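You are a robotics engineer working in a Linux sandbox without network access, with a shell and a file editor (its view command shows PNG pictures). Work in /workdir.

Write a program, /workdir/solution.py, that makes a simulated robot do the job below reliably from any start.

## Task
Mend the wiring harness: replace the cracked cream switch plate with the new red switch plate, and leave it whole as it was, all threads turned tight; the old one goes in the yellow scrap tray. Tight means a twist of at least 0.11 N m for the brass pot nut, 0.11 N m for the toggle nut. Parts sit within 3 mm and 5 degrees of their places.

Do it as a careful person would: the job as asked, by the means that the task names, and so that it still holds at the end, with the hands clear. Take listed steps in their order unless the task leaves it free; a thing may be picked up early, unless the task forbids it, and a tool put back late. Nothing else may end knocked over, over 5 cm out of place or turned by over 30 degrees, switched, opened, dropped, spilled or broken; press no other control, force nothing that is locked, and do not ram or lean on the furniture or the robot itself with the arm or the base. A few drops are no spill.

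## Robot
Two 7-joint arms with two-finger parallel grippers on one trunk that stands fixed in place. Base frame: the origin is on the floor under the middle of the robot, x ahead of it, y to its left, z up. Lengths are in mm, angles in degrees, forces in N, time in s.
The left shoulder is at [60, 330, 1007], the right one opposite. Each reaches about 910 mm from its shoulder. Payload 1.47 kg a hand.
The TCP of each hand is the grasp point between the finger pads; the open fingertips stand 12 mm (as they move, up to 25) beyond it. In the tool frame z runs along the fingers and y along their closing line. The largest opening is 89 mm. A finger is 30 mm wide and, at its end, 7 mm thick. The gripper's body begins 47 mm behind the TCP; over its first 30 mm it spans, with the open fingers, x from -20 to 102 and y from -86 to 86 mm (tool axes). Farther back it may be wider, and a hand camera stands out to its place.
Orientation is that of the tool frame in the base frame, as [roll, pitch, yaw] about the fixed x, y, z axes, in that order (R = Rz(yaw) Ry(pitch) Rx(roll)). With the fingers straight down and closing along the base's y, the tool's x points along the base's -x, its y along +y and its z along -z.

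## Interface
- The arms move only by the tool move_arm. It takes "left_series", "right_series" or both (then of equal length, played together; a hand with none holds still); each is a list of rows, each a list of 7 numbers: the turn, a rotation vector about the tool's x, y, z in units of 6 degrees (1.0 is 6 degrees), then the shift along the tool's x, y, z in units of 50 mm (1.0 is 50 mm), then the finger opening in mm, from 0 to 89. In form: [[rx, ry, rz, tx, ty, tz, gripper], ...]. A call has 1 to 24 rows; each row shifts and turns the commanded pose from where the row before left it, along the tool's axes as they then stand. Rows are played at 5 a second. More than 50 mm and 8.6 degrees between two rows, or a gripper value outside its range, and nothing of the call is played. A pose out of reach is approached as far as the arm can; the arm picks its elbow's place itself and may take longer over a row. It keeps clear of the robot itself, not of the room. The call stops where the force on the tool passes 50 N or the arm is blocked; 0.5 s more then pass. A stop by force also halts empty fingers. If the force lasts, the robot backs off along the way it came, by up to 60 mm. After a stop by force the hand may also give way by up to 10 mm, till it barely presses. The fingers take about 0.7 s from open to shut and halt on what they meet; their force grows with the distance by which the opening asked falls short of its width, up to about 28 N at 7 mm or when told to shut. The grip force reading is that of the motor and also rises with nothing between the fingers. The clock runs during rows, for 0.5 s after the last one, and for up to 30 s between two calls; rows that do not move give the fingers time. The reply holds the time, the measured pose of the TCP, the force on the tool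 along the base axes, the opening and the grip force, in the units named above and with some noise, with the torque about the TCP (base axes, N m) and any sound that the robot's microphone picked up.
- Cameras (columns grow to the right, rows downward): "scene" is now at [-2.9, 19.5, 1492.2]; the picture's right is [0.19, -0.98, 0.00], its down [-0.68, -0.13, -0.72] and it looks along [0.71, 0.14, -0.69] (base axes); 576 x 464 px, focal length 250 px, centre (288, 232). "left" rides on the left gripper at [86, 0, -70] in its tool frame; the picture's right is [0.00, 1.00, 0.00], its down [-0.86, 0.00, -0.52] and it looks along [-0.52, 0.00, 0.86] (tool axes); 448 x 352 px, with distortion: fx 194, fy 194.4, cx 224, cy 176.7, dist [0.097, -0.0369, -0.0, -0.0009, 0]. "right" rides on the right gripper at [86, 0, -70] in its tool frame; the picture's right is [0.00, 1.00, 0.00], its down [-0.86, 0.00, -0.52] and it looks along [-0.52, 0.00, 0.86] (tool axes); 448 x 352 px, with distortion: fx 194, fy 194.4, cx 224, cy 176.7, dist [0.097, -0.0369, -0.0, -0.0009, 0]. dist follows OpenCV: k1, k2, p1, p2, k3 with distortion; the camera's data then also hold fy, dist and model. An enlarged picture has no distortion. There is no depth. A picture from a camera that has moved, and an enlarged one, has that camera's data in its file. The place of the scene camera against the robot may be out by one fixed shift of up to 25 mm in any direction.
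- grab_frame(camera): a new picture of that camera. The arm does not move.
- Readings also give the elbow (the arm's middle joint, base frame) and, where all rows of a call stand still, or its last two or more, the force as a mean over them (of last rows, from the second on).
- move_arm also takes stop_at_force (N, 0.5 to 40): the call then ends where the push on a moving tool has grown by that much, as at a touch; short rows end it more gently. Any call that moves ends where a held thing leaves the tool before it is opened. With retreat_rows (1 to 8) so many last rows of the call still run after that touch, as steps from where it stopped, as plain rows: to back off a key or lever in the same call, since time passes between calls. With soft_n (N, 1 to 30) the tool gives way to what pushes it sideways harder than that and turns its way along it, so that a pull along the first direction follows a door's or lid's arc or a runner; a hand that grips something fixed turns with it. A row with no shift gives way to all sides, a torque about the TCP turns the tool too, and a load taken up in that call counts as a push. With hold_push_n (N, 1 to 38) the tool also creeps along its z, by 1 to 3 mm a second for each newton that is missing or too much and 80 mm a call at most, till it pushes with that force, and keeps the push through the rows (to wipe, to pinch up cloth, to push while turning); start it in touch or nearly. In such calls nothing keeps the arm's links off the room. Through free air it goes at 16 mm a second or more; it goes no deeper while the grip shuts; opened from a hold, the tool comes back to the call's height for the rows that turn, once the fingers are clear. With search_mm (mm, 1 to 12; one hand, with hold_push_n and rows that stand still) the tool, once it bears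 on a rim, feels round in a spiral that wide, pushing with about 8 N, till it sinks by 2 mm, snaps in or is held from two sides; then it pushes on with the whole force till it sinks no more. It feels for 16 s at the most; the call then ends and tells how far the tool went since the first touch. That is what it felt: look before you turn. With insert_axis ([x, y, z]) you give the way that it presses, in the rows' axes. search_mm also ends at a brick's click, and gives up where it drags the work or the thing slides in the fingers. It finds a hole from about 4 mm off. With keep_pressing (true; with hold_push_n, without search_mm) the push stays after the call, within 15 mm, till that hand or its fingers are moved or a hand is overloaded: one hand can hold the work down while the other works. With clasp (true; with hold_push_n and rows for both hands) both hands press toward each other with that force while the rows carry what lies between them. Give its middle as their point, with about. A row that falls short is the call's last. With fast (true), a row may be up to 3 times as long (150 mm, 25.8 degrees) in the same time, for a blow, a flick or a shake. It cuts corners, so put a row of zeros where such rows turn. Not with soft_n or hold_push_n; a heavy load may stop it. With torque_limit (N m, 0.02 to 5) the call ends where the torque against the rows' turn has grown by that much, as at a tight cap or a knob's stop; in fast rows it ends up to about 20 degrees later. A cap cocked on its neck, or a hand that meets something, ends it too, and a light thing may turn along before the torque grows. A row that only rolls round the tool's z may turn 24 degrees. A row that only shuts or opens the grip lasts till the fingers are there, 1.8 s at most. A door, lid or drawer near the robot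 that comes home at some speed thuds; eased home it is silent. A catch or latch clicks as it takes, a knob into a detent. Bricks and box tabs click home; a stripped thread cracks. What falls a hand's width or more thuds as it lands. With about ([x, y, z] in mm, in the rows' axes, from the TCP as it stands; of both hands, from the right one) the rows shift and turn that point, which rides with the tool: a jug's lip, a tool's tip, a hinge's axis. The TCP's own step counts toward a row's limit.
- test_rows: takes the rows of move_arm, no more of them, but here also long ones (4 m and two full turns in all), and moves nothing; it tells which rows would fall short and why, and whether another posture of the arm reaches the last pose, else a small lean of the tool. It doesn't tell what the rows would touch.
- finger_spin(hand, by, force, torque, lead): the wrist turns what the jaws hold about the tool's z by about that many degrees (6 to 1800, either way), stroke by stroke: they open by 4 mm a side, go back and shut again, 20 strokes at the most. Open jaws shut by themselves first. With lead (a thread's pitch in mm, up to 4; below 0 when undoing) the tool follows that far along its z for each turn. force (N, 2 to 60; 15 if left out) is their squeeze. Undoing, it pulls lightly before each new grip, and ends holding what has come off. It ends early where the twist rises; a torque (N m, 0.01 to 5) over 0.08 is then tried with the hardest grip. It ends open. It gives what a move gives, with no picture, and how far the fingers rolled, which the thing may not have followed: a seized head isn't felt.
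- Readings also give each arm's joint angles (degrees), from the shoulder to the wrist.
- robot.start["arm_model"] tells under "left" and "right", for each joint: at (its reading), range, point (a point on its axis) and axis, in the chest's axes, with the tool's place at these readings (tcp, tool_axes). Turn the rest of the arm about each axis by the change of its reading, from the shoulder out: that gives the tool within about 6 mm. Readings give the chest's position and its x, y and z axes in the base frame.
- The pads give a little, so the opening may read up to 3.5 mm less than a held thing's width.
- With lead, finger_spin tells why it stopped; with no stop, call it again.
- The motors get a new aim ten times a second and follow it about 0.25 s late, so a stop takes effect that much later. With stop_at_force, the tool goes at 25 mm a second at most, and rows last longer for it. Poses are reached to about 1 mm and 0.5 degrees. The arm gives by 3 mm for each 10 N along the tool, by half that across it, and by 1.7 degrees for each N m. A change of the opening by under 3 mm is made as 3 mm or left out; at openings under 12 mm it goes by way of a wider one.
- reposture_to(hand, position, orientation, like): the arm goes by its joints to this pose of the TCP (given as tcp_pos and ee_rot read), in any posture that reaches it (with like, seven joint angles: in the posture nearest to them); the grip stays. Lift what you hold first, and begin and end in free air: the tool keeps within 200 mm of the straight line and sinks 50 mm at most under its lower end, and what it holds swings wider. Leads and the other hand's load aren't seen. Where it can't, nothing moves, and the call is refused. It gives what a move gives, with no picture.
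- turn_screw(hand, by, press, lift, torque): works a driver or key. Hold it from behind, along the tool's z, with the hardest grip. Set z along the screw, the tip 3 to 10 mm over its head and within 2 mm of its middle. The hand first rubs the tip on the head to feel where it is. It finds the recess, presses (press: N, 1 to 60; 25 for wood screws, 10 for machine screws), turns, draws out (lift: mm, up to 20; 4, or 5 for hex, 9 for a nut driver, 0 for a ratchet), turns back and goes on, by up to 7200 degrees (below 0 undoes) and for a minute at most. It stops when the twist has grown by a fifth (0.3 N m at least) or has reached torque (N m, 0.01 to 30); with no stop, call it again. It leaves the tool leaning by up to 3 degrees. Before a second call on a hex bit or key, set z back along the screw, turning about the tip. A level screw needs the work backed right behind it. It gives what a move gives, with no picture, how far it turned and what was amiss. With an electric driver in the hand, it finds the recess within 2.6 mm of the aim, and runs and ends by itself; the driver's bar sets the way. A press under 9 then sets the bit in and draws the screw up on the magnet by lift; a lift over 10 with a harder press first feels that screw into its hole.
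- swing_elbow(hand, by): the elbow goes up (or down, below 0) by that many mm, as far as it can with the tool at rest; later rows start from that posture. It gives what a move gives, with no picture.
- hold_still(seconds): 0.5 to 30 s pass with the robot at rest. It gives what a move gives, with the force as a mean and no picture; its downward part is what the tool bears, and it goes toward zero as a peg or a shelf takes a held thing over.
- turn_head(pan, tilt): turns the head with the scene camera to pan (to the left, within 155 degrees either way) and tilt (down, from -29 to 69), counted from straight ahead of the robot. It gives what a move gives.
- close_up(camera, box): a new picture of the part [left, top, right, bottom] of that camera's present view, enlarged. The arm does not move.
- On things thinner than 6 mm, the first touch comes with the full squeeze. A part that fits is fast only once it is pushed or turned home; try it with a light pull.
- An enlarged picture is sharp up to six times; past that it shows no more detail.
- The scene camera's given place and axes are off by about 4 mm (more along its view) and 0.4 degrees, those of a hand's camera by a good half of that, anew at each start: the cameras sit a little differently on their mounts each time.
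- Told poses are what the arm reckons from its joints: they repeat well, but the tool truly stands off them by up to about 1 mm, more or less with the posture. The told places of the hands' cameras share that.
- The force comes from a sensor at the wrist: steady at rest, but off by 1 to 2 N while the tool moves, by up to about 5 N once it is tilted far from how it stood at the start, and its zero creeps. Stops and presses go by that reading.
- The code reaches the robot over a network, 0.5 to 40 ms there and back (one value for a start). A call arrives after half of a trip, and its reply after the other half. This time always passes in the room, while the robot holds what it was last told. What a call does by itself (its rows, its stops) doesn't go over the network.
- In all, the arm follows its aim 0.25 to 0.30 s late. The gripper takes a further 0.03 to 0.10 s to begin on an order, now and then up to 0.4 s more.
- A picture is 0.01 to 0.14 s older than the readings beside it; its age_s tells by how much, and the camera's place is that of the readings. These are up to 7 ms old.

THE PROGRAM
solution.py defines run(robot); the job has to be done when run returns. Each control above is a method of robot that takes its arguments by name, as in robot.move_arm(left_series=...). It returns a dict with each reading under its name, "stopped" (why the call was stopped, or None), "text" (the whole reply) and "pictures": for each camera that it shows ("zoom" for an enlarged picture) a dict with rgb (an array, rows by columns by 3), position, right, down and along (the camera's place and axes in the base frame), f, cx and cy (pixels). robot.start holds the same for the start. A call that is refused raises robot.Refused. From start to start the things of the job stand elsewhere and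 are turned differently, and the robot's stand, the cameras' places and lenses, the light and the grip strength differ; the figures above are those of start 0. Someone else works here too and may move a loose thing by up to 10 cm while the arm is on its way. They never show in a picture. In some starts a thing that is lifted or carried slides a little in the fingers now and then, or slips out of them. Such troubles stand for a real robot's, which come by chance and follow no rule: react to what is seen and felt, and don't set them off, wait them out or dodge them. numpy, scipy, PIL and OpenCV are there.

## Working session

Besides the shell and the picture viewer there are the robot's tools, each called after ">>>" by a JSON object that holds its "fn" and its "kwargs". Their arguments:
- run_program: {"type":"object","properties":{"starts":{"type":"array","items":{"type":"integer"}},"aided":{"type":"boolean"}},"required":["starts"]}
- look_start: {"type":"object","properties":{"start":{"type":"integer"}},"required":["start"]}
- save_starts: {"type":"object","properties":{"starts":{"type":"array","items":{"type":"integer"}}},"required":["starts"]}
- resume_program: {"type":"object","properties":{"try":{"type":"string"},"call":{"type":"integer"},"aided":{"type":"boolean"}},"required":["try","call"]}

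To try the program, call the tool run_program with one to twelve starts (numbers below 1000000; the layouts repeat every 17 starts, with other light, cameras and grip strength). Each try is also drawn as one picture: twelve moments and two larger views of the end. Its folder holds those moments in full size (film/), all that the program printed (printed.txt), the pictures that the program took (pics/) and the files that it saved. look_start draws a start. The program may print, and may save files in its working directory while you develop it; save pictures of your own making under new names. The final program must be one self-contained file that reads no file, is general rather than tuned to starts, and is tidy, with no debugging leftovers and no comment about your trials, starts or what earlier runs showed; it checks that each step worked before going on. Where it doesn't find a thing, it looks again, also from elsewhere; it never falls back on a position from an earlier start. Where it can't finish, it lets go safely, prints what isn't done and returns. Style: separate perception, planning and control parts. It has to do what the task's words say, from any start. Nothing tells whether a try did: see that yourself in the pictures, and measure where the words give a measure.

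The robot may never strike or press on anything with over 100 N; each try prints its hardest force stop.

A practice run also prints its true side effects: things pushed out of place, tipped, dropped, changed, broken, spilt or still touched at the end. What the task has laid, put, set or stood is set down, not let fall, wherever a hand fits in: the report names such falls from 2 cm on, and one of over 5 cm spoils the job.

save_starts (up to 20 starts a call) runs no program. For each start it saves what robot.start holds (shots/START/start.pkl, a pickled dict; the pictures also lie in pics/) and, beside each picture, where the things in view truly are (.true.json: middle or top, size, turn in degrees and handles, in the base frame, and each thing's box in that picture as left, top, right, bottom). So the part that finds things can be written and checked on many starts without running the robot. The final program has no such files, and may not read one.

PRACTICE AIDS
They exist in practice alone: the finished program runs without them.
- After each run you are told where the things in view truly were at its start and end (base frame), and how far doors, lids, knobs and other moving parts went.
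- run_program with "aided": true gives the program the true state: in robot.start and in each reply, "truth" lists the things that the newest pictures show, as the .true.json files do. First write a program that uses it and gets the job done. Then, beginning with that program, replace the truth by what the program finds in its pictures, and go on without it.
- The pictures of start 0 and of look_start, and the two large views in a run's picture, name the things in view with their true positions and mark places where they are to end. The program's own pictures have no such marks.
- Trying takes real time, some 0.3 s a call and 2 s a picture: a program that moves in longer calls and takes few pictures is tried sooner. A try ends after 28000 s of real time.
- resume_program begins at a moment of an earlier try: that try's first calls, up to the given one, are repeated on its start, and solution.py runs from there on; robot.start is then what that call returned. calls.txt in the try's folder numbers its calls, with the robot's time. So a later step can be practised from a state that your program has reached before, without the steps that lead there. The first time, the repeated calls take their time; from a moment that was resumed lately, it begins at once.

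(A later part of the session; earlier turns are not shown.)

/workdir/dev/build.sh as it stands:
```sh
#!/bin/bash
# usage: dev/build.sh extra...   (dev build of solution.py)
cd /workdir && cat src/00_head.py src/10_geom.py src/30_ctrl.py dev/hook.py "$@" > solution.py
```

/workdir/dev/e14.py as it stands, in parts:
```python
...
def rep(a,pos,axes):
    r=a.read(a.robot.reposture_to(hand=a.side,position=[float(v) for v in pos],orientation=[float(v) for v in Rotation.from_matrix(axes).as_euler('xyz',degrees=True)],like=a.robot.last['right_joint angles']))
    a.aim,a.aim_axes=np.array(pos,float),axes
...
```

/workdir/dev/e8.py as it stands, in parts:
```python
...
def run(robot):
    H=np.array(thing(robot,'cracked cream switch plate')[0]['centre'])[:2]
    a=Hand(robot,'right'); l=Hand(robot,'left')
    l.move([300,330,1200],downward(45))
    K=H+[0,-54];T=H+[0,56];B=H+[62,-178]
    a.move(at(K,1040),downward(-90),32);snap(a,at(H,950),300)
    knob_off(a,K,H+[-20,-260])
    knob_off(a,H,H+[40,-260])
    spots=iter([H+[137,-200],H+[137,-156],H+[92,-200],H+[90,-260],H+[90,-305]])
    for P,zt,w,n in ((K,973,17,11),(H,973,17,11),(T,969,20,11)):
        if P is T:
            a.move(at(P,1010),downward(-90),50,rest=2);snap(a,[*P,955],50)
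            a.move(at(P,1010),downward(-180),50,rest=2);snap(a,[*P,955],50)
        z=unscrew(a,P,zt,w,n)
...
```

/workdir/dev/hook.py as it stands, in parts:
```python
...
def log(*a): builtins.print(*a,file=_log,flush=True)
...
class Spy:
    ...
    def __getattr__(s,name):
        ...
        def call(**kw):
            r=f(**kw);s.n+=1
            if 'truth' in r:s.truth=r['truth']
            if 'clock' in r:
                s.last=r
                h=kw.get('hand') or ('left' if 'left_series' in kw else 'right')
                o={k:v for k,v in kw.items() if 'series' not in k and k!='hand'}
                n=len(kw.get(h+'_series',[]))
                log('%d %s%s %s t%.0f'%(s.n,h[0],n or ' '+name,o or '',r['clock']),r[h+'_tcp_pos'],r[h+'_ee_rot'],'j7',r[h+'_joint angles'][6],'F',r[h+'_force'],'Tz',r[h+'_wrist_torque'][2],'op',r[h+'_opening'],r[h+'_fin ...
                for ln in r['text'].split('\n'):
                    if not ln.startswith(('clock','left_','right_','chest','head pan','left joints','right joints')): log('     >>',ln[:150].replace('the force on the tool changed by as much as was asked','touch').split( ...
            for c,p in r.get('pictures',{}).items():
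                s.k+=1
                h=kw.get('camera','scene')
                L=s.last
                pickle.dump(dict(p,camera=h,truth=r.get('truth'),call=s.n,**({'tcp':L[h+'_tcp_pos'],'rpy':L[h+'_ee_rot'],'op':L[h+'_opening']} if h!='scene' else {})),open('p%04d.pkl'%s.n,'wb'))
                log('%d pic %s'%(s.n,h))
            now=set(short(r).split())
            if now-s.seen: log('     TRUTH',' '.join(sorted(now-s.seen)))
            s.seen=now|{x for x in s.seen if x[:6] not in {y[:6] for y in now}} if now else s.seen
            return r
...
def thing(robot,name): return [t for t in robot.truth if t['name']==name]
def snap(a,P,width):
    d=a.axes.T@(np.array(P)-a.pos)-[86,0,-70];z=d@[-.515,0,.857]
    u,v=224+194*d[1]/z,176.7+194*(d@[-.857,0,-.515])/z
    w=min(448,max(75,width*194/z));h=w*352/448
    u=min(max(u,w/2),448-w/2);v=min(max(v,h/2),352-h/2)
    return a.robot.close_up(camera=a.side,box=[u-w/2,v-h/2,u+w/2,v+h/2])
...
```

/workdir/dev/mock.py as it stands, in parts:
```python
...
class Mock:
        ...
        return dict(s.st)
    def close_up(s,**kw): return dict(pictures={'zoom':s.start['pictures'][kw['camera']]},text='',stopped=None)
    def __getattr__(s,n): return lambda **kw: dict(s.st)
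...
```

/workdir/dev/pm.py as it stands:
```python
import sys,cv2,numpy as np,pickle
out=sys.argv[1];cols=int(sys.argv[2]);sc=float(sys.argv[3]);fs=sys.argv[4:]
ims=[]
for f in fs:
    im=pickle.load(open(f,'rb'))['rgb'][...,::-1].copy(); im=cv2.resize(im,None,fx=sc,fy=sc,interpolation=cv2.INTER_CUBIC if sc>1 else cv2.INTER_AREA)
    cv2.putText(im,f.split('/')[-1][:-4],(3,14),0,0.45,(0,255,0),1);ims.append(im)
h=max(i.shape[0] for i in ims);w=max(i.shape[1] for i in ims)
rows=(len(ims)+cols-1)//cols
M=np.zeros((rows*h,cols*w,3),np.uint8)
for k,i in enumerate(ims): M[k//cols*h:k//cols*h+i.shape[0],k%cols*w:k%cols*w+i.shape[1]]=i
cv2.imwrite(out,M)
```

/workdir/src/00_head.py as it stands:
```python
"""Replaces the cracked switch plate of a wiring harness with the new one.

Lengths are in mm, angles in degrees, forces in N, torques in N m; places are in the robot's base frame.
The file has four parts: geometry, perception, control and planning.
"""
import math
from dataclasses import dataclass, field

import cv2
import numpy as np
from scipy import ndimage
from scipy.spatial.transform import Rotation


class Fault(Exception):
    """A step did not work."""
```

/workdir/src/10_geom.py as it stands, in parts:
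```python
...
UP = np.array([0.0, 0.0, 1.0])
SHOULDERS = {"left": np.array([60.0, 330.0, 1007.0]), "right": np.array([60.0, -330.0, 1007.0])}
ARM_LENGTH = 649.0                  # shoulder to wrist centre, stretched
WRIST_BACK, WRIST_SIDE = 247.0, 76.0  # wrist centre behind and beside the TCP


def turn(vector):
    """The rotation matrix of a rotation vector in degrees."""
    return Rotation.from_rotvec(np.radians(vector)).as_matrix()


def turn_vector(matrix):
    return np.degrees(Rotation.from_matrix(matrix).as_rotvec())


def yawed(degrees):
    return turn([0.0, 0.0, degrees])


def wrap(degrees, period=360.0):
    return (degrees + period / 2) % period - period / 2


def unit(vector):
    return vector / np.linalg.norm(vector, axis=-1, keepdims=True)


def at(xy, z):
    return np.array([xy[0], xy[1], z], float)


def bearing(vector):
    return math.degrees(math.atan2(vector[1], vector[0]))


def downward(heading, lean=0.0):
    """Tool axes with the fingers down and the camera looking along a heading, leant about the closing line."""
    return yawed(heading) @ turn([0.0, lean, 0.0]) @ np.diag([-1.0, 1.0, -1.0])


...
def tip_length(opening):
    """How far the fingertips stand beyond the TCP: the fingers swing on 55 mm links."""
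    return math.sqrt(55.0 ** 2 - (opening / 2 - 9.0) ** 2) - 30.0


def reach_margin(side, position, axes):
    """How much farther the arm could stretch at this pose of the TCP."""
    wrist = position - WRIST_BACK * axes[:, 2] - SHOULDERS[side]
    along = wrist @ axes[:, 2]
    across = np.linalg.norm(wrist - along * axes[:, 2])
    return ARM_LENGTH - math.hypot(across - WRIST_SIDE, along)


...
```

```bash
cd /workdir && cp src/30_ctrl.py dev/old_30_ctrl.py && cat > src/30_ctrl.py <<'E'


# ======================================================================================================
# Control
# ======================================================================================================

class Hand:
    """One arm with its gripper and camera. It keeps track of the commanded pose and checks each move."""

    ROW_SHIFT, ROW_TURN, ROW_ROLL, MAX_ROWS = 40.0, 8.0, 23.0, 24

    def __init__(self, robot, side):
        self.robot, self.side = robot, side
        self.camera = HandCamera(robot, side)
        self.read(robot.start)
        self.adopt_pose()
        self.aim_opening = min(self.opening, WIDE_OPEN)

    def read(self, reply):
        value = lambda name: reply[f"{self.side}_{name}"]
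        self.pos = np.array(value("tcp_pos"), float)
        self.axes = Rotation.from_euler("xyz", value("ee_rot"), degrees=True).as_matrix()
        self.force = np.array(reply.get(f"{self.side}_mean force", value("force")), float)
        self.twist = -float(np.dot(value("wrist_torque"), self.axes[:, 2]))
        self.opening, self.joints = value("opening"), list(value("joint angles"))
        self.stopped = reply["stopped"]
        self.sounds = " ".join(line for line in reply["text"].splitlines() if line.startswith("heard"))

    def call(self, control, **arguments):
        try:
            self.read(getattr(self.robot, control)(**arguments))
        except self.robot.Refused as refusal:
            raise Fault(f"{control} was refused for the {self.side} arm: {refusal}")
        if self.stopped and "left the tool" in self.stopped:
            self.adopt_pose()
            raise Slipped("it slipped out of the fingers")

    def adopt_pose(self):
        self.aim, self.aim_axes = self.pos.copy(), self.axes.copy()

    @property
    def tip(self):
        """The point between the fingertips."""
        return self.pos + self.axes[:, 2] * tip_length(self.opening)

    @property
    def wrist(self):
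        """How far the wrist is rolled clockwise from the middle of its range."""
        return self.joints[6] * (1 if self.side == "right" else -1)

    def misses(self, pos, axes, shift, angle):
        return np.linalg.norm(self.pos - pos) > shift or np.linalg.norm(turn_vector(axes.T @ self.axes)) > angle

    def still_rows(self, count):
        return [[0.0] * 6 + [self.aim_opening]] * count

    def rows_to(self, pos, axes, step, roll, roll_step):
        """Rows along a straight line. With no roll given, the tool rolls the way round that the wrist allows."""
        z0, z1 = self.aim_axes[:, 2], axes[:, 2]
        normal = np.cross(z0, z1)
        swung = math.degrees(math.atan2(np.linalg.norm(normal), z0 @ z1))
        swing = normal / max(np.linalg.norm(normal), 1e-9) * swung
        if roll is None:
            shoulder = SHOULDERS[self.side]
            roll = -self.wrist - wrap(bearing(pos - shoulder) - bearing(self.aim - shoulder))
        roll += wrap(turn_vector((turn(swing) @ self.aim_axes).T @ axes)[2] - roll)
        turning = abs(roll) / roll_step if swung < 1e-6 else (abs(roll) + swung) / self.ROW_TURN
        count = max(1, math.ceil(np.linalg.norm(pos - self.aim) / step), math.ceil(turning))
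        rows, before = [], self.aim_axes
        for k in range(1, count + 1):
            after = turn(swing * k / count) @ self.aim_axes @ yawed(roll * k / count)
            shift = before.T @ (pos - self.aim) / count
            rows.append([*turn_vector(before.T @ after).round(7) / 6, *shift / 50, self.aim_opening])
            before = after
        return rows

    def play(self, rows, **options):
        rows = [[float(v) for v in row] for row in rows]
        for first in range(0, len(rows), self.MAX_ROWS):
            self.call("move_arm", **{f"{self.side}_series": rows[first:first + self.MAX_ROWS]}, **options)
            if self.stopped:
                break

    def move(self, pos=None, axes=None, step=ROW_SHIFT, roll=None, roll_step=ROW_TURN, rest=0, **stops):
        """Goes toward a pose. Tells whether a stop that was asked for came, and fails on any other."""
        pos = self.aim if pos is None else np.array(pos, float)
        axes = self.aim_axes if axes is None else axes
        self.play(self.rows_to(pos, axes, step, roll, roll_step) + self.still_rows(rest), **stops)
        way = pos - self.aim
        if not self.stopped:
            self.aim, self.aim_axes = pos.copy(), axes.copy()
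        elif "row's line" in self.stopped and np.linalg.norm(way) > 0.1:
            self.aim = self.aim + unit(way) * ((self.pos - self.aim) @ unit(way))
        else:
            self.adopt_pose()
        if self.stopped and not stops:
            raise Fault(f"the {self.side} arm was stopped: {self.stopped}")
        return bool(self.stopped)

    def set_pose(self, pos, axes):
        """Commands a pose that the tool is already close to, which clears what the rows' sum has drifted."""
        self.call("reposture_to", hand=self.side, position=[float(v) for v in pos], like=self.joints,
                  orientation=[float(v) for v in Rotation.from_matrix(axes).as_euler("xyz", degrees=True)])
        self.aim, self.aim_axes = pos.copy(), axes.copy()

    def travel(self, pos=None, axes=None, opening=None, step=ROW_SHIFT, exact=False):
        """Goes to a pose in free air and makes sure that it has arrived."""
        pos = self.aim if pos is None else np.array(pos, float)
        axes = self.aim_axes if axes is None else axes
        if opening is not None:
            self.aim_opening = float(np.clip(opening, 0.0, WIDE_OPEN))
        for _ in range(3):
            self.move(pos, axes, step, rest=1)
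            if not self.misses(pos, axes, 5.0, 3.0):
                break
            self.adopt_pose()
        else:
            raise Fault(f"the {self.side} arm does not reach {pos.round()}")
        if exact or self.misses(pos, axes, 1.5, 0.7):
            self.set_pose(pos, axes)

    def rise(self, height, step=ROW_SHIFT, **stops):
        return self.move(at(self.aim, height), step=step, **stops)

    def touch(self, lowest, force=2.0, step=1.0):
        """Goes straight down till it bears on something, and tells whether it did."""
        return self.rise(lowest, step, stop_at_force=force)

    def feel_into_place(self, width, push=4.0):
        """Feels round in a spiral till the held part sinks. The commanded pose has crept by then."""
        down = [float(v) for v in self.aim_axes.T @ -UP]
        self.play(self.still_rows(3), hold_push_n=push, search_mm=width, insert_axis=down)
        self.adopt_pose()

    def set_fingers(self, opening):
        """Opens or shuts the fingers. The arm yields upward where they bear on something, so the aim follows."""
        self.aim_opening = float(np.clip(opening, 0.0, WIDE_OPEN))
        self.play(self.still_rows(1))
        if self.stopped:
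            self.adopt_pose()
        elif self.pos[2] - self.aim[2] > 0.9:
            self.aim[2] = self.pos[2]
        return self.opening

    def roll_by(self, degrees, pos=None, roll_step=ROW_ROLL, **stops):
        """Rolls the tool clockwise about its axis. Returns how far it got."""
        before = self.aim_axes
        stopped = self.move(pos, before @ yawed(degrees), roll=degrees, roll_step=roll_step, **stops)
        if not stopped:
            return degrees
        middle = degrees / 2
        return middle + wrap(turn_vector(before.T @ self.axes)[2] - middle)

    def mean_twist(self, readings=4):
        """The twist with which the held thing resists a clockwise roll."""
        twists = [self.twist]
        for _ in range(readings - 1):
            self.play(self.still_rows(1))
            twists.append(self.twist)
        return float(np.mean(twists))
E
python3 - <<'E'
s=open('/workdir/src/00_head.py').read()
if 'Slipped' not in s:
    s=s.replace('''    """A step did not work."""
''','''    """A step did not work."""


class Slipped(Fault):
    """The held part is no longer in the fingers."""
''')
    open('/workdir/src/00_head.py','w').write(s)
s=open('/workdir/src/10_geom.py').read()
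if 'WIDE_OPEN' not in s:
    s=s.replace("WRIST_BACK, WRIST_SIDE = 247.0, 76.0  # wrist centre behind and beside the TCP\n","WRIST_BACK, WRIST_SIDE = 247.0, 76.0  # wrist centre behind and beside the TCP\nWIDE_OPEN = 89.0\n")
    s+='''

def within_reach(side, position, axes, margin=15.0):
    """The position, drawn toward the shoulder as far as needed."""
    position = np.array(position, float)
    inward = unit(at(SHOULDERS[side] - position, 0.0))
    while reach_margin(side, position, axes) < margin:
        position += 2.0 * inward
    return position
'''
    open('/workdir/src/10_geom.py','w').write(s)
E
cat > dev/e15.py <<'E'
class HandCamera:
    def __init__(s,*a):pass
def snapbox(a,pts,margin=8):
    d=(np.array(pts)-a.pos)@a.axes-[86,0,-70];z=d@[-.515,0,.857]
    u,v=224+194*d[:,1]/z,176.7+194*(d@[-.857,0,-.515])/z
    w=min(448,max(np.ptp(u)+2*margin,(np.ptp(v)+2*margin)*448/352));h=w*352/448
    u,v=(u.min()+u.max())/2,(v.min()+v.max())/2
    u=min(max(u,w/2),448-w/2);v=min(max(v,h/2),352-h/2)
    return a.robot.close_up(camera=a.side,box=[float(x) for x in(u-w/2,v-h/2,u+w/2,v+h/2)])
@guarded
def run(robot):
    a=Hand(robot,'right'); l=Hand(robot,'left')
    l.travel([280,340,1200],downward(90));a.travel([280,-340,1200],downward(-90))
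    robot.turn_head(pan=0,tilt=45)
    robot.grab_frame(camera='scene')
    robot.close_up(camera='scene',box=[144,116,432,348])
    H=np.array((thing(robot,'cracked cream switch plate')+thing(robot,'harness holder'))[0]['centre'])[:2]
    R=thing(robot,'new red switch plate')[0];Y=thing(robot,'yellow scrap tray')[0]
    box=[[*(H+[x,y]),z] for x,y,z in((42,100,905),(-42,100,905),(42,-100,905),(-42,-100,905),(0,85,944),(0,-85,944))]
    for h,sg in((a,-1),(l,1)):
        p=within_reach(h.side,at(H,1030),downward(0))
        h.travel(at(p,1100),downward(90*sg));h.travel(p);snapbox(h,box)
        for k in range(2):
            h.roll_by(-90*sg);h.travel();snapbox(h,box)
        if h is a:
            try: log('ROLLSHIFT',robot.test_rows(right_series=[[0,0,-3.8,0.1,0.1,0,89]])['text'][:200])
            except robot.Refused as e: log('ROLLSHIFT refused',e)
            try: h.move(h.aim+[-3,-3,0],h.aim_axes@yawed(-180),roll=-180,roll_step=23);log('ROLLSHIFT ok')
            except Fault as e: log('ROLLSHIFT',e)
            h.travel(within_reach(h.side,at(H+[20,-270],1080),downward(0)),downward(-90));robot.close_up(camera=h.side,box=[0,0,448,352])
            h.travel(within_reach(h.side,at(R['centre'],1010),downward(0)),downward(-90));snap(h,R['centre'],300)
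            h.travel(at(h.aim,1100))
        else:
            h.travel(within_reach(h.side,at(Y['centre'],1030),downward(0)),downward(180));snap(h,Y['centre'],330)
            h.travel(at(h.aim,1100))
        h.travel([280,340*sg,1200],downward(90*sg))
E
sed -i 's/a.move(at(K,1040)/a.move(at(K,1040)/' dev/e8.py; python3 - <<'E'
s=open('/workdir/dev/mock.py').read()
if 'reposture_to' not in s:
    s=s.replace("    def close_up(s","""    def reposture_to(s,hand,position,orientation,like):
        s.st[hand+'_tcp_pos']=position;s.st[hand+'_ee_rot']=orientation;s.st['clock']+=.75;s.st['stopped']=None;return dict(s.st)
    def close_up(s""")
    open('/workdir/dev/mock.py','w').write(s)
s=open('/workdir/dev/hook.py').read()
s=s.replace("o={k:v for k,v in kw.items() if 'series' not in k and k!='hand'}","o={k:v for k,v in kw.items() if 'series' not in k and k not in('hand','position','orientation','like','insert_axis')}")
open('/workdir/dev/hook.py','w').write(s)
E
dev/build.sh dev/e15.py && python3 dev/mock.py 12 | tail -3
```

```text
mock ok 41.40000000000004
```

>>> {"fn": "run_program", "kwargs": {"starts": [9,6,14,13,15,3,1,11], "aided": true}}

```text
start 9: the program ran to its end; ended at 7 s after 5 calls; force stops 0; side effects: none; picture: runs/021_start9/film.png
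truly, at the start (base frame, mm): new red switch plate middle [726.0, -8.0, 916.0], turned -94.0 degrees; black dress washer middle [640.0, -10.0, 946.0], turned -90.0 degrees; black dress washer middle [640.0, -64.0, 946.0], turned -90.0 degrees; dome knob middle [640.0, -10.0, 964.0], turned -90.0 degrees; dome knob middle [640.0, -64.0, 964.0], turned -90.0 degrees; toggle nut middle [640.0, 46.0, 947.0], turned -90.0 degrees; cracked cream switch plate middle [640.0, -10.0, 943.0], turned -90.0 degrees; scrap top [683.0, 174.0, 904.0], turned -84.0 degrees; harness holder middle [640.0, -10.0, 935.0], turned -90.0 degrees; yellow scrap tray middle [683.0, 174.0, 912.0], turned -84.0 degrees; peg board middle [702.0, -188.0, 910.0], turned -90.0 degrees
truly, at the end (base frame, mm): new red switch plate middle [726.0, -8.0, 916.0], turned -94.0 degrees; black dress washer middle [640.0, -10.0, 946.0], turned -90.0 degrees; black dress washer middle [640.0, -64.0, 946.0], turned -90.0 degrees; dome knob middle [640.0, -10.0, 964.0], turned -90.0 degrees; dome knob middle [640.0, -64.0, 964.0], turned -90.0 degrees; toggle nut middle [640.0, 46.0, 947.0], turned -90.0 degrees; cracked cream switch plate middle [640.0, -10.0, 943.0], turned -90.0 degrees; scrap top [683.0, 174.0, 904.0], turned -84.0 degrees
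EXC IndexError('list index out of range') 323

start 6: the program ran to its end; ended at 7 s after 5 calls; force stops 0; side effects: none; picture: runs/021_start6/film.png
truly, at the start (base frame, mm): new red switch plate middle [744.0, -71.0, 916.0], turned -83.0 degrees; black dress washer middle [640.0, -60.0, 946.0], turned -90.0 degrees; black dress washer middle [640.0, -114.0, 946.0], turned -90.0 degrees; dome knob middle [640.0, -60.0, 964.0], turned -90.0 degrees; dome knob middle [640.0, -114.0, 964.0], turned -90.0 degrees; toggle nut middle [640.0, -4.0, 947.0], turned -90.0 degrees; cracked cream switch plate middle [640.0, -60.0, 943.0], turned -90.0 degrees; scrap top [702.0, 116.0, 904.0], turned -90.0 degrees
truly, at the end (base frame, mm): new red switch plate middle [744.0, -71.0, 916.0], turned -83.0 degrees; black dress washer middle [640.0, -60.0, 946.0], turned -90.0 degrees; black dress washer middle [640.0, -114.0, 946.0], turned -90.0 degrees; dome knob middle [640.0, -60.0, 964.0], turned -90.0 degrees; dome knob middle [640.0, -114.0, 964.0], turned -90.0 degrees; toggle nut middle [640.0, -4.0, 947.0], turned -90.0 degrees; cracked cream switch plate middle [640.0, -60.0, 943.0], turned -90.0 degrees; scrap top [702.0, 116.0, 904.0], turned -90.0 degrees
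EXC IndexError('list index out of range') 323

start 14: the program ran to its end; ended at 7 s after 5 calls; force stops 0; side effects: none; picture: runs/021_start14/film.png
truly, at the start (base frame, mm): new red switch plate middle [709.0, -159.0, 916.0], turned -93.0 degrees; black dress washer middle [590.0, -160.0, 946.0], turned -90.0 degrees; black dress washer middle [590.0, -214.0, 946.0], turned -90.0 degrees; dome knob middle [590.0, -160.0, 964.0], turned -90.0 degrees; dome knob middle [590.0, -214.0, 964.0], turned -90.0 degrees; toggle nut middle [590.0, -104.0, 947.0], turned -90.0 degrees; cracked cream switch plate middle [590.0, -160.0, 943.0], turned -90.0 degrees; scrap top [681.0, 30.0, 904.0], turned -91.0 degrees; harness holder middle [590.0, -160.0, 935.0], turned -90.0 degrees; peg board middle [652.0, -338.0, 910.0], turned -90.0 degrees
truly, at the end (base frame, mm): new red switch plate middle [709.0, -159.0, 916.0], turned -93.0 degrees; black dress washer middle [590.0, -160.0, 946.0], turned -90.0 degrees; black dress washer middle [590.0, -214.0, 946.0], turned -90.0 degrees; dome knob middle [590.0, -160.0, 964.0], turned -90.0 degrees; brass pot nut middle [590.0, -214.0, 951.0], turned -90.0 degrees; dome knob middle [590.0, -214.0, 964.0], turned -90.0 degrees; toggle nut middle [590.0, -104.0, 947.0], turned -90.0 degrees; cracked cream switch plate middle [590.0, -160.0, 943.0], turned -90.0 degrees; scrap top [681.0, 30.0, 904.0], turned -91.0 degrees
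EXC IndexError('list index out of range') 323

start 13: the program ran to its end; ended at 8 s after 5 calls; force stops 0; side effects: none; picture: runs/021_start13/film.png
truly, at the start (base frame, mm): new red switch plate middle [554.0, -119.0, 916.0], turned -80.0 degrees; black dress washer middle [440.0, -110.0, 946.0], turned -90.0 degrees; black dress washer middle [440.0, -164.0, 946.0], turned -90.0 degrees; dome knob middle [440.0, -110.0, 964.0], turned -90.0 degrees; brass pot nut middle [440.0, -164.0, 951.0], turned -90.0 degrees; dome knob middle [440.0, -164.0, 964.0], turned -90.0 degrees; toggle nut middle [440.0, -54.0, 947.0], turned -90.0 degrees; cracked cream switch plate middle [440.0, -110.0, 943.0], turned -90.0 degrees; scrap top [505.0, 73.0, 904.0], turned -93.0 degrees; harness holder middle [440.0, -110.0, 935.0], turned -90.0 degrees; yellow scrap tray middle [505.0, 73.0, 912.0], turned -93.0 degrees; peg board middle [502.0, -288.0, 910.0], turned -90.0 degrees; plate rest middle [579.0, -114.0, 907.0], turned -80.0 degrees
truly, at the end (base frame, mm): new red switch plate middle [554.0, -119.0, 916.0], turned -80.0 degrees; black dress washer middle [440.0, -110.0, 946.0], turned -90.0 degrees; black dress washer middle [440.0, -164.0, 946.0], turned -90.0 degrees; brass pot nut middle [440.0, -110.0, 951.0], turned -90.0 degrees; dome knob middle [440.0, -110.0, 964.0], turned -90.0 degrees; brass pot nut middle [440.0, -164.0, 951.0], turned -90.0 degrees; dome knob middle [440.0, -164.0, 964.0], turned -90.0 degrees; toggle nut middle [440.0, -54.0, 947.0], turned -90.0 degrees; cracked cream switch plate middle [440.0, -110.0, 943.0], turned -90.0 degrees; scrap top [505.0, 73.0, 904.0], turned -93.0 degrees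; peg board middle [502.0, -288.0, 910.0], turned -90.0 degrees; harness holder middle [440.0, -110.0, 935.0], turned -90.0 degrees
EXC IndexError('list index out of range') 323

start 15: the program ran to its end; ended at 27 s after 24 calls; force stops 0; side effects: none; picture: runs/021_start15/film.png
truly, at the start (base frame, mm): new red switch plate middle [611.0, 51.0, 916.0], turned -93.0 degrees; black dress washer middle [490.0, 40.0, 946.0], turned -90.0 degrees; black dress washer middle [490.0, -14.0, 946.0], turned -90.0 degrees; dome knob middle [490.0, 40.0, 964.0], turned -90.0 degrees; dome knob middle [490.0, -14.0, 964.0], turned -90.0 degrees; toggle nut middle [490.0, 96.0, 947.0], turned -90.0 degrees; cracked cream switch plate middle [490.0, 40.0, 943.0], turned -90.0 degrees; scrap top [548.0, 230.0, 904.0], turned -100.0 degrees; harness holder middle [490.0, 40.0, 935.0], turned -90.0 degrees; yellow scrap tray middle [548.0, 230.0, 912.0], turned -100.0 degrees; peg board middle [552.0, -138.0, 910.0], turned -90.0 degrees; plate rest middle [637.0, 49.0, 907.0], turned -93.0 degrees
truly, at the end (base frame, mm): new red switch plate middle [611.0, 51.0, 916.0], turned -93.0 degrees; black dress washer middle [490.0, 40.0, 946.0], turned -90.0 degrees; black dress washer middle [490.0, -14.0, 946.0], turned -90.0 degrees; brass pot nut middle [490.0, 40.0, 951.0], turned -90.0 degrees; dome knob middle [490.0, 40.0, 964.0], turned -90.0 degrees; brass pot nut middle [490.0, -14.0, 951.0], turned -90.0 degrees; dome knob middle [490.0, -14.0, 964.0], turned -90.0 degrees; toggle nut middle [490.0, 96.0, 947.0], turned -90.0 degrees; cracked cream switch plate middle [490.0, 40.0, 943.0], turned -90.0 degrees; scrap top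 [548.0, 230.0, 904.0], turned -100.0 degrees; plate rest middle [637.0, 49.0, 907.0], turned -93.0 degrees; harness holder middle [490.0, 40.0, 935.0], turned -90.0 degrees; dull control plate middle [740.0, 130.0, 901.0], turned -95.0 degrees; peg board middle [552.0, -138.0, 910.0], turned -90.0 degrees; yellow scrap tray middle [548.0, 230.0, 912.0], turned -100.0 degrees; water beaker middle [800.0, -70.0, 960.0], turned -90.0 degrees
truly, parts that move: buffing wheel turns from 0 (shut) to 360 (open) degrees: 0 at the start, 0 to 0 on the way, 0 at the end
EXC Fault('the right arm does not reach [ 601.   44. 1100.]') 337

start 3: the program ran to its end; ended at 7 s after 5 calls; force stops 0; side effects: none; picture: runs/021_start3/film.png
truly, at the start (base frame, mm): new red switch plate middle [708.0, 18.0, 916.0], turned -94.0 degrees; black dress washer middle [590.0, -10.0, 946.0], turned -90.0 degrees; black dress washer middle [590.0, -64.0, 946.0], turned -90.0 degrees; dome knob middle [590.0, -10.0, 964.0], turned -90.0 degrees; dome knob middle [590.0, -64.0, 964.0], turned -90.0 degrees; toggle nut middle [590.0, 46.0, 947.0], turned -90.0 degrees; cracked cream switch plate middle [590.0, -10.0, 943.0], turned -90.0 degrees; scrap top [664.0, 187.0, 904.0], turned -84.0 degrees; harness holder middle [590.0, -10.0, 935.0], turned -90.0 degrees; yellow scrap tray middle [664.0, 187.0, 912.0], turned -84.0 degrees; peg board middle [652.0, -188.0, 910.0], turned -90.0 degrees
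truly, at the end (base frame, mm): new red switch plate middle [708.0, 18.0, 916.0], turned -94.0 degrees; black dress washer middle [590.0, -10.0, 946.0], turned -90.0 degrees; black dress washer middle [590.0, -64.0, 946.0], turned -90.0 degrees; dome knob middle [590.0, -10.0, 964.0], turned -90.0 degrees; dome knob middle [590.0, -64.0, 964.0], turned -90.0 degrees; toggle nut middle [590.0, 46.0, 947.0], turned -90.0 degrees; cracked cream switch plate middle [590.0, -10.0, 943.0], turned -90.0 degrees; scrap top [664.0, 187.0, 904.0], turned -84.0 degrees
EXC IndexError('list index out of range') 323

start 1: the program ran to its end; ended at 43 s after 35 calls; force stops 0; side effects: none; picture: runs/021_start1/film.png
truly, at the start (base frame, mm): new red switch plate middle [553.0, -14.0, 916.0], turned -85.0 degrees; black dress washer middle [440.0, -10.0, 946.0], turned -90.0 degrees; black dress washer middle [440.0, -64.0, 946.0], turned -90.0 degrees; brass pot nut middle [440.0, -10.0, 951.0], turned -90.0 degrees; dome knob middle [440.0, -10.0, 964.0], turned -90.0 degrees; brass pot nut middle [440.0, -64.0, 951.0], turned -90.0 degrees; dome knob middle [440.0, -64.0, 964.0], turned -90.0 degrees; toggle nut middle [440.0, 46.0, 947.0], turned -90.0 degrees; cracked cream switch plate middle [440.0, -10.0, 943.0], turned -90.0 degrees; scrap top [529.0, 167.0, 904.0], turned -83.0 degrees; yellow scrap tray middle [529.0, 167.0, 912.0], turned -83.0 degrees; harness holder middle [440.0, -10.0, 935.0], turned -90.0 degrees; peg board middle [502.0, -188.0, 910.0], turned -90.0 degrees; plate rest middle [579.0, -12.0, 907.0], turned -85.0 degrees; dull control plate middle [690.0, 80.0, 901.0], turned -95.0 degrees
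truly, at the end (base frame, mm): new red switch plate middle [553.0, -14.0, 916.0], turned -85.0 degrees; black dress washer middle [440.0, -10.0, 946.0], turned -90.0 degrees; black dress washer middle [440.0, -64.0, 946.0], turned -90.0 degrees; brass pot nut middle [440.0, -10.0, 951.0], turned -90.0 degrees; dome knob middle [440.0, -10.0, 964.0], turned -90.0 degrees; brass pot nut middle [440.0, -64.0, 951.0], turned -90.0 degrees; dome knob middle [440.0, -64.0, 964.0], turned -90.0 degrees; toggle nut middle [440.0, 46.0, 947.0], turned -90.0 degrees; cracked cream switch plate middle [440.0, -10.0, 943.0], turned -90.0 degrees; scrap top [529.0, 167.0, 904.0], turned -83.0 degrees; peg board middle [502.0, -188.0, 910.0], turned -90.0 degrees; yellow scrap tray middle [529.0, 167.0, 912.0], turned -83.0 degrees
truly, parts that move: buffer power key slides from 0 (shut) to 2 (open) mm: -0 at the start, -0 to -0 on the way, -0 at the end

start 11: the program ran to its end; ended at 8 s after 5 calls; force stops 0; side effects: none; picture: runs/021_start11/film.png
truly, at the start (base frame, mm): new red switch plate middle [703.0, -54.0, 916.0], turned -78.0 degrees; black dress washer middle [590.0, -60.0, 946.0], turned -90.0 degrees; black dress washer middle [590.0, -114.0, 946.0], turned -90.0 degrees; dome knob middle [590.0, -60.0, 964.0], turned -90.0 degrees; dome knob middle [590.0, -114.0, 964.0], turned -90.0 degrees; toggle nut middle [590.0, -4.0, 947.0], turned -90.0 degrees; cracked cream switch plate middle [590.0, -60.0, 943.0], turned -90.0 degrees; scrap top [682.0, 133.0, 904.0], turned -86.0 degrees; harness holder middle [590.0, -60.0, 935.0], turned -90.0 degrees; peg board middle [652.0, -238.0, 910.0], turned -90.0 degrees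; yellow scrap tray middle [682.0, 133.0, 912.0], turned -86.0 degrees
truly, at the end (base frame, mm): new red switch plate middle [703.0, -54.0, 916.0], turned -78.0 degrees; black dress washer middle [590.0, -60.0, 946.0], turned -90.0 degrees; black dress washer middle [590.0, -114.0, 946.0], turned -90.0 degrees; dome knob middle [590.0, -60.0, 964.0], turned -90.0 degrees; dome knob middle [590.0, -114.0, 964.0], turned -90.0 degrees; toggle nut middle [590.0, -4.0, 947.0], turned -90.0 degrees; cracked cream switch plate middle [590.0, -60.0, 943.0], turned -90.0 degrees; scrap top [682.0, 133.0, 904.0], turned -86.0 degrees
EXC IndexError('list index out of range') 323
```

```bash
cd /workdir; grep -h ROLLSHIFT runs/021_start9/log.txt | cut -c1-200; ls runs/021_start9/*.pkl | xargs -n1 basename | tr '\n' ' '; python3 dev/pm.py /tmp/m.png 4 0.75 $(for s in 9 6 14 13 15 3 1 11; do ls runs/021_start$s/p*.pkl | sed -n 2p; done)
```

```text
p0004.pkl p0005.pkl 
```

View /tmp/m.png

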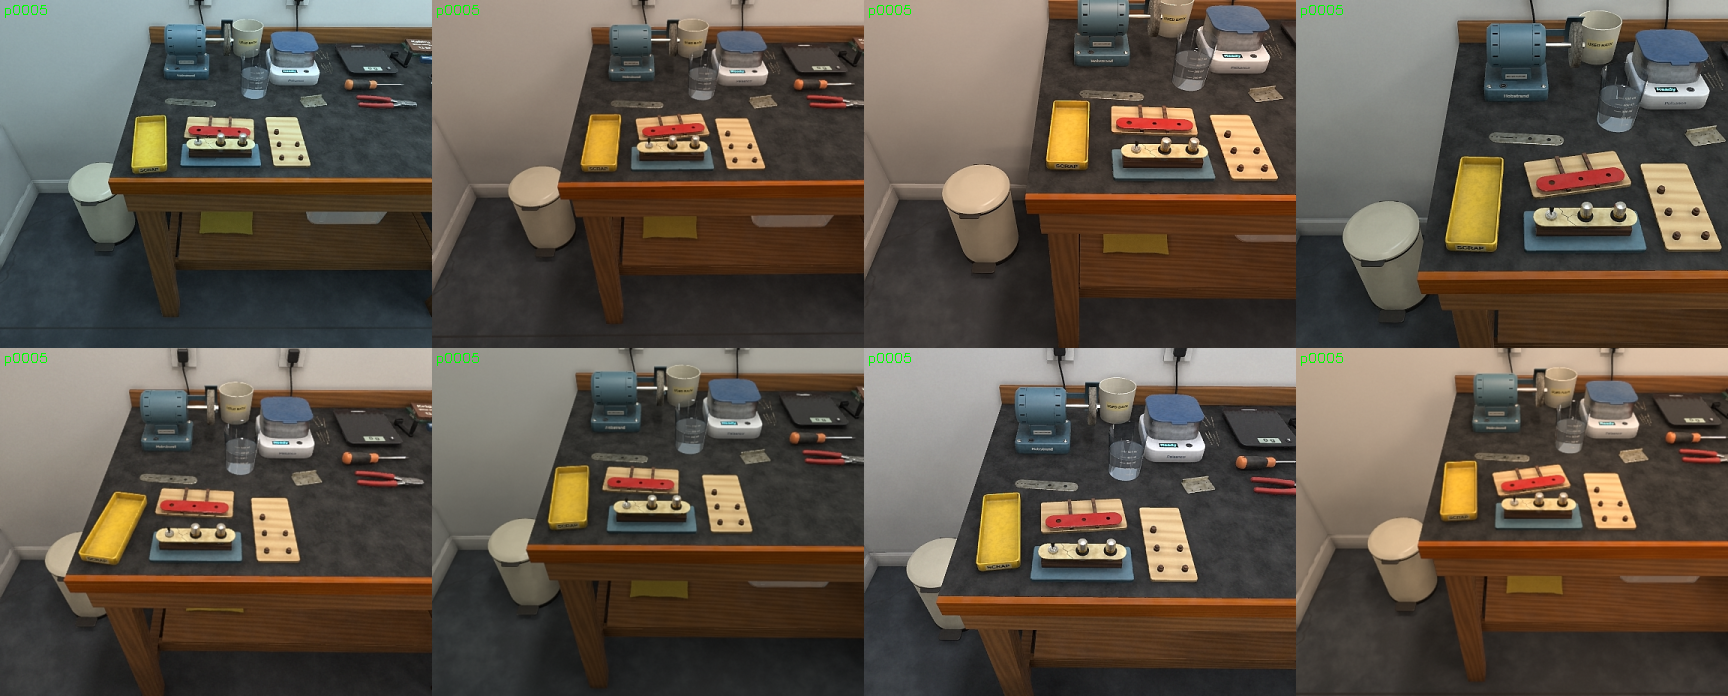

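```bash
cd /workdir && python3 - <<'E'
s=open('dev/e15.py').read()
s=s.replace("Y=thing(robot,'yellow scrap tray')[0]","Y={'centre':thing(robot,'scrap')[0]['top']}")
s=s.replace("h.travel(at(h.aim,1100))","h.travel(within_reach(h.side,at(h.aim,1100),h.aim_axes))")
s=s.replace("h.travel(at(p,1100),downward(90*sg))","h.travel(within_reach(h.side,at(p,1100),downward(0)),downward(90*sg))")
s=s.replace("    robot.grab_frame(camera='scene')\n    robot.close_up(camera='scene',box=[144,116,432,348])","    robot.close_up(camera='scene',box=[144,90,504,380])")
open('dev/e15.py','w').write(s)
E
dev/build.sh dev/e15.py; grep -h ROLLSHIFT runs/021_start1/log.txt | cut -c1-200
```

```text
ROLLSHIFT every row is in reach
ROLLSHIFT ok
```

>>> {"fn": "run_program", "kwargs": {"starts": [9,6,13,3], "aided": true}}

```text
start 9: the program ran to its end; ended at 45 s after 34 calls; force stops 0; side effects: none; picture: runs/022_start9/film.png
truly, at the start (base frame, mm): new red switch plate middle [726.0, -8.0, 916.0], turned -94.0 degrees; black dress washer middle [640.0, -10.0, 946.0], turned -90.0 degrees; black dress washer middle [640.0, -64.0, 946.0], turned -90.0 degrees; dome knob middle [640.0, -10.0, 964.0], turned -90.0 degrees; dome knob middle [640.0, -64.0, 964.0], turned -90.0 degrees; toggle nut middle [640.0, 46.0, 947.0], turned -90.0 degrees; cracked cream switch plate middle [640.0, -10.0, 943.0], turned -90.0 degrees; scrap top [683.0, 174.0, 904.0], turned -84.0 degrees; harness holder middle [640.0, -10.0, 935.0], turned -90.0 degrees; yellow scrap tray middle [683.0, 174.0, 912.0], turned -84.0 degrees; peg board middle [702.0, -188.0, 910.0], turned -90.0 degrees
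truly, at the end (base frame, mm): new red switch plate middle [726.0, -8.0, 916.0], turned -94.0 degrees; black dress washer middle [640.0, -10.0, 946.0], turned -90.0 degrees; dome knob middle [640.0, -10.0, 964.0], turned -90.0 degrees; dome knob middle [640.0, -64.0, 964.0], turned -90.0 degrees; toggle nut middle [640.0, 46.0, 947.0], turned -90.0 degrees; cracked cream switch plate middle [640.0, -10.0, 943.0], turned -90.0 degrees; scrap top [683.0, 174.0, 904.0], turned -84.0 degrees
truly, parts that move: buffing wheel turns from 0 (shut) to 360 (open) degrees: 0 at the start, 0 to 0 on the way, 0 at the end

start 6: the program ran to its end; ended at 45 s after 34 calls; force stops 0; side effects: none; picture: runs/022_start6/film.png
truly, at the start (base frame, mm): new red switch plate middle [744.0, -71.0, 916.0], turned -83.0 degrees; black dress washer middle [640.0, -60.0, 946.0], turned -90.0 degrees; black dress washer middle [640.0, -114.0, 946.0], turned -90.0 degrees; dome knob middle [640.0, -60.0, 964.0], turned -90.0 degrees; dome knob middle [640.0, -114.0, 964.0], turned -90.0 degrees; toggle nut middle [640.0, -4.0, 947.0], turned -90.0 degrees; cracked cream switch plate middle [640.0, -60.0, 943.0], turned -90.0 degrees; scrap top [702.0, 116.0, 904.0], turned -90.0 degrees
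truly, at the end (base frame, mm): new red switch plate middle [744.0, -71.0, 916.0], turned -83.0 degrees; black dress washer middle [640.0, -60.0, 946.0], turned -90.0 degrees; dome knob middle [640.0, -60.0, 964.0], turned -90.0 degrees; dome knob middle [640.0, -114.0, 964.0], turned -90.0 degrees; toggle nut middle [640.0, -4.0, 947.0], turned -90.0 degrees; cracked cream switch plate middle [640.0, -60.0, 943.0], turned -90.0 degrees; scrap top [702.0, 116.0, 904.0], turned -90.0 degrees
truly, parts that move: buffing wheel turns from 0 (shut) to 360 (open) degrees: 0 at the start, 0 to 0 on the way, 0 at the end

start 13: the program ran to its end; ended at 44 s after 34 calls; force stops 0; side effects: none; picture: runs/022_start13/film.png
truly, at the start (base frame, mm): new red switch plate middle [554.0, -119.0, 916.0], turned -80.0 degrees; black dress washer middle [440.0, -110.0, 946.0], turned -90.0 degrees; black dress washer middle [440.0, -164.0, 946.0], turned -90.0 degrees; dome knob middle [440.0, -110.0, 964.0], turned -90.0 degrees; brass pot nut middle [440.0, -164.0, 951.0], turned -90.0 degrees; dome knob middle [440.0, -164.0, 964.0], turned -90.0 degrees; toggle nut middle [440.0, -54.0, 947.0], turned -90.0 degrees; cracked cream switch plate middle [440.0, -110.0, 943.0], turned -90.0 degrees; scrap top [505.0, 73.0, 904.0], turned -93.0 degrees; harness holder middle [440.0, -110.0, 935.0], turned -90.0 degrees; yellow scrap tray middle [505.0, 73.0, 912.0], turned -93.0 degrees; peg board middle [502.0, -288.0, 910.0], turned -90.0 degrees; plate rest middle [579.0, -114.0, 907.0], turned -80.0 degrees
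truly, at the end (base frame, mm): new red switch plate middle [554.0, -119.0, 916.0], turned -80.0 degrees; black dress washer middle [440.0, -110.0, 946.0], turned -90.0 degrees; black dress washer middle [440.0, -164.0, 946.0], turned -90.0 degrees; dome knob middle [440.0, -110.0, 964.0], turned -90.0 degrees; brass pot nut middle [440.0, -164.0, 951.0], turned -90.0 degrees; dome knob middle [440.0, -164.0, 964.0], turned -90.0 degrees; toggle nut middle [440.0, -54.0, 947.0], turned -90.0 degrees; cracked cream switch plate middle [440.0, -110.0, 943.0], turned -90.0 degrees; scrap top [505.0, 73.0, 904.0], turned -93.0 degrees; peg board middle [502.0, -288.0, 910.0], turned -90.0 degrees; harness holder middle [440.0, -110.0, 935.0], turned -90.0 degrees
truly, parts that move: buffing wheel turns from 0 (shut) to 360 (open) degrees: 0 at the start, 0 to 0 on the way, 0 at the end

start 3: the program ran to its end; ended at 45 s after 35 calls; force stops 0; side effects: none; picture: runs/022_start3/film.png
truly, at the start (base frame, mm): new red switch plate middle [708.0, 18.0, 916.0], turned -94.0 degrees; black dress washer middle [590.0, -10.0, 946.0], turned -90.0 degrees; black dress washer middle [590.0, -64.0, 946.0], turned -90.0 degrees; dome knob middle [590.0, -10.0, 964.0], turned -90.0 degrees; dome knob middle [590.0, -64.0, 964.0], turned -90.0 degrees; toggle nut middle [590.0, 46.0, 947.0], turned -90.0 degrees; cracked cream switch plate middle [590.0, -10.0, 943.0], turned -90.0 degrees; scrap top [664.0, 187.0, 904.0], turned -84.0 degrees; harness holder middle [590.0, -10.0, 935.0], turned -90.0 degrees; yellow scrap tray middle [664.0, 187.0, 912.0], turned -84.0 degrees; peg board middle [652.0, -188.0, 910.0], turned -90.0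 degrees
truly, at the end (base frame, mm): new red switch plate middle [708.0, 18.0, 916.0], turned -94.0 degrees; black dress washer middle [590.0, -64.0, 946.0], turned -90.0 degrees; dome knob middle [590.0, -10.0, 964.0], turned -90.0 degrees; dome knob middle [590.0, -64.0, 964.0], turned -90.0 degrees; toggle nut middle [590.0, 46.0, 947.0], turned -90.0 degrees; cracked cream switch plate middle [590.0, -10.0, 943.0], turned -90.0 degrees; scrap top [664.0, 187.0, 904.0], turned -84.0 degrees
truly, parts that move: buffing wheel turns from 0 (shut) to 360 (open) degrees: 0 at the start, 0 to 0 on the way, 0 at the end
```

```bash
cd /workdir; rm /tmp/m.png; python3 dev/pm.py /tmp/m.png 6 0.6 $(for s in 9 13; do ls runs/022_start$s/p*.pkl | sed -n '2,$p'; done)
```

```text
(no output)
```

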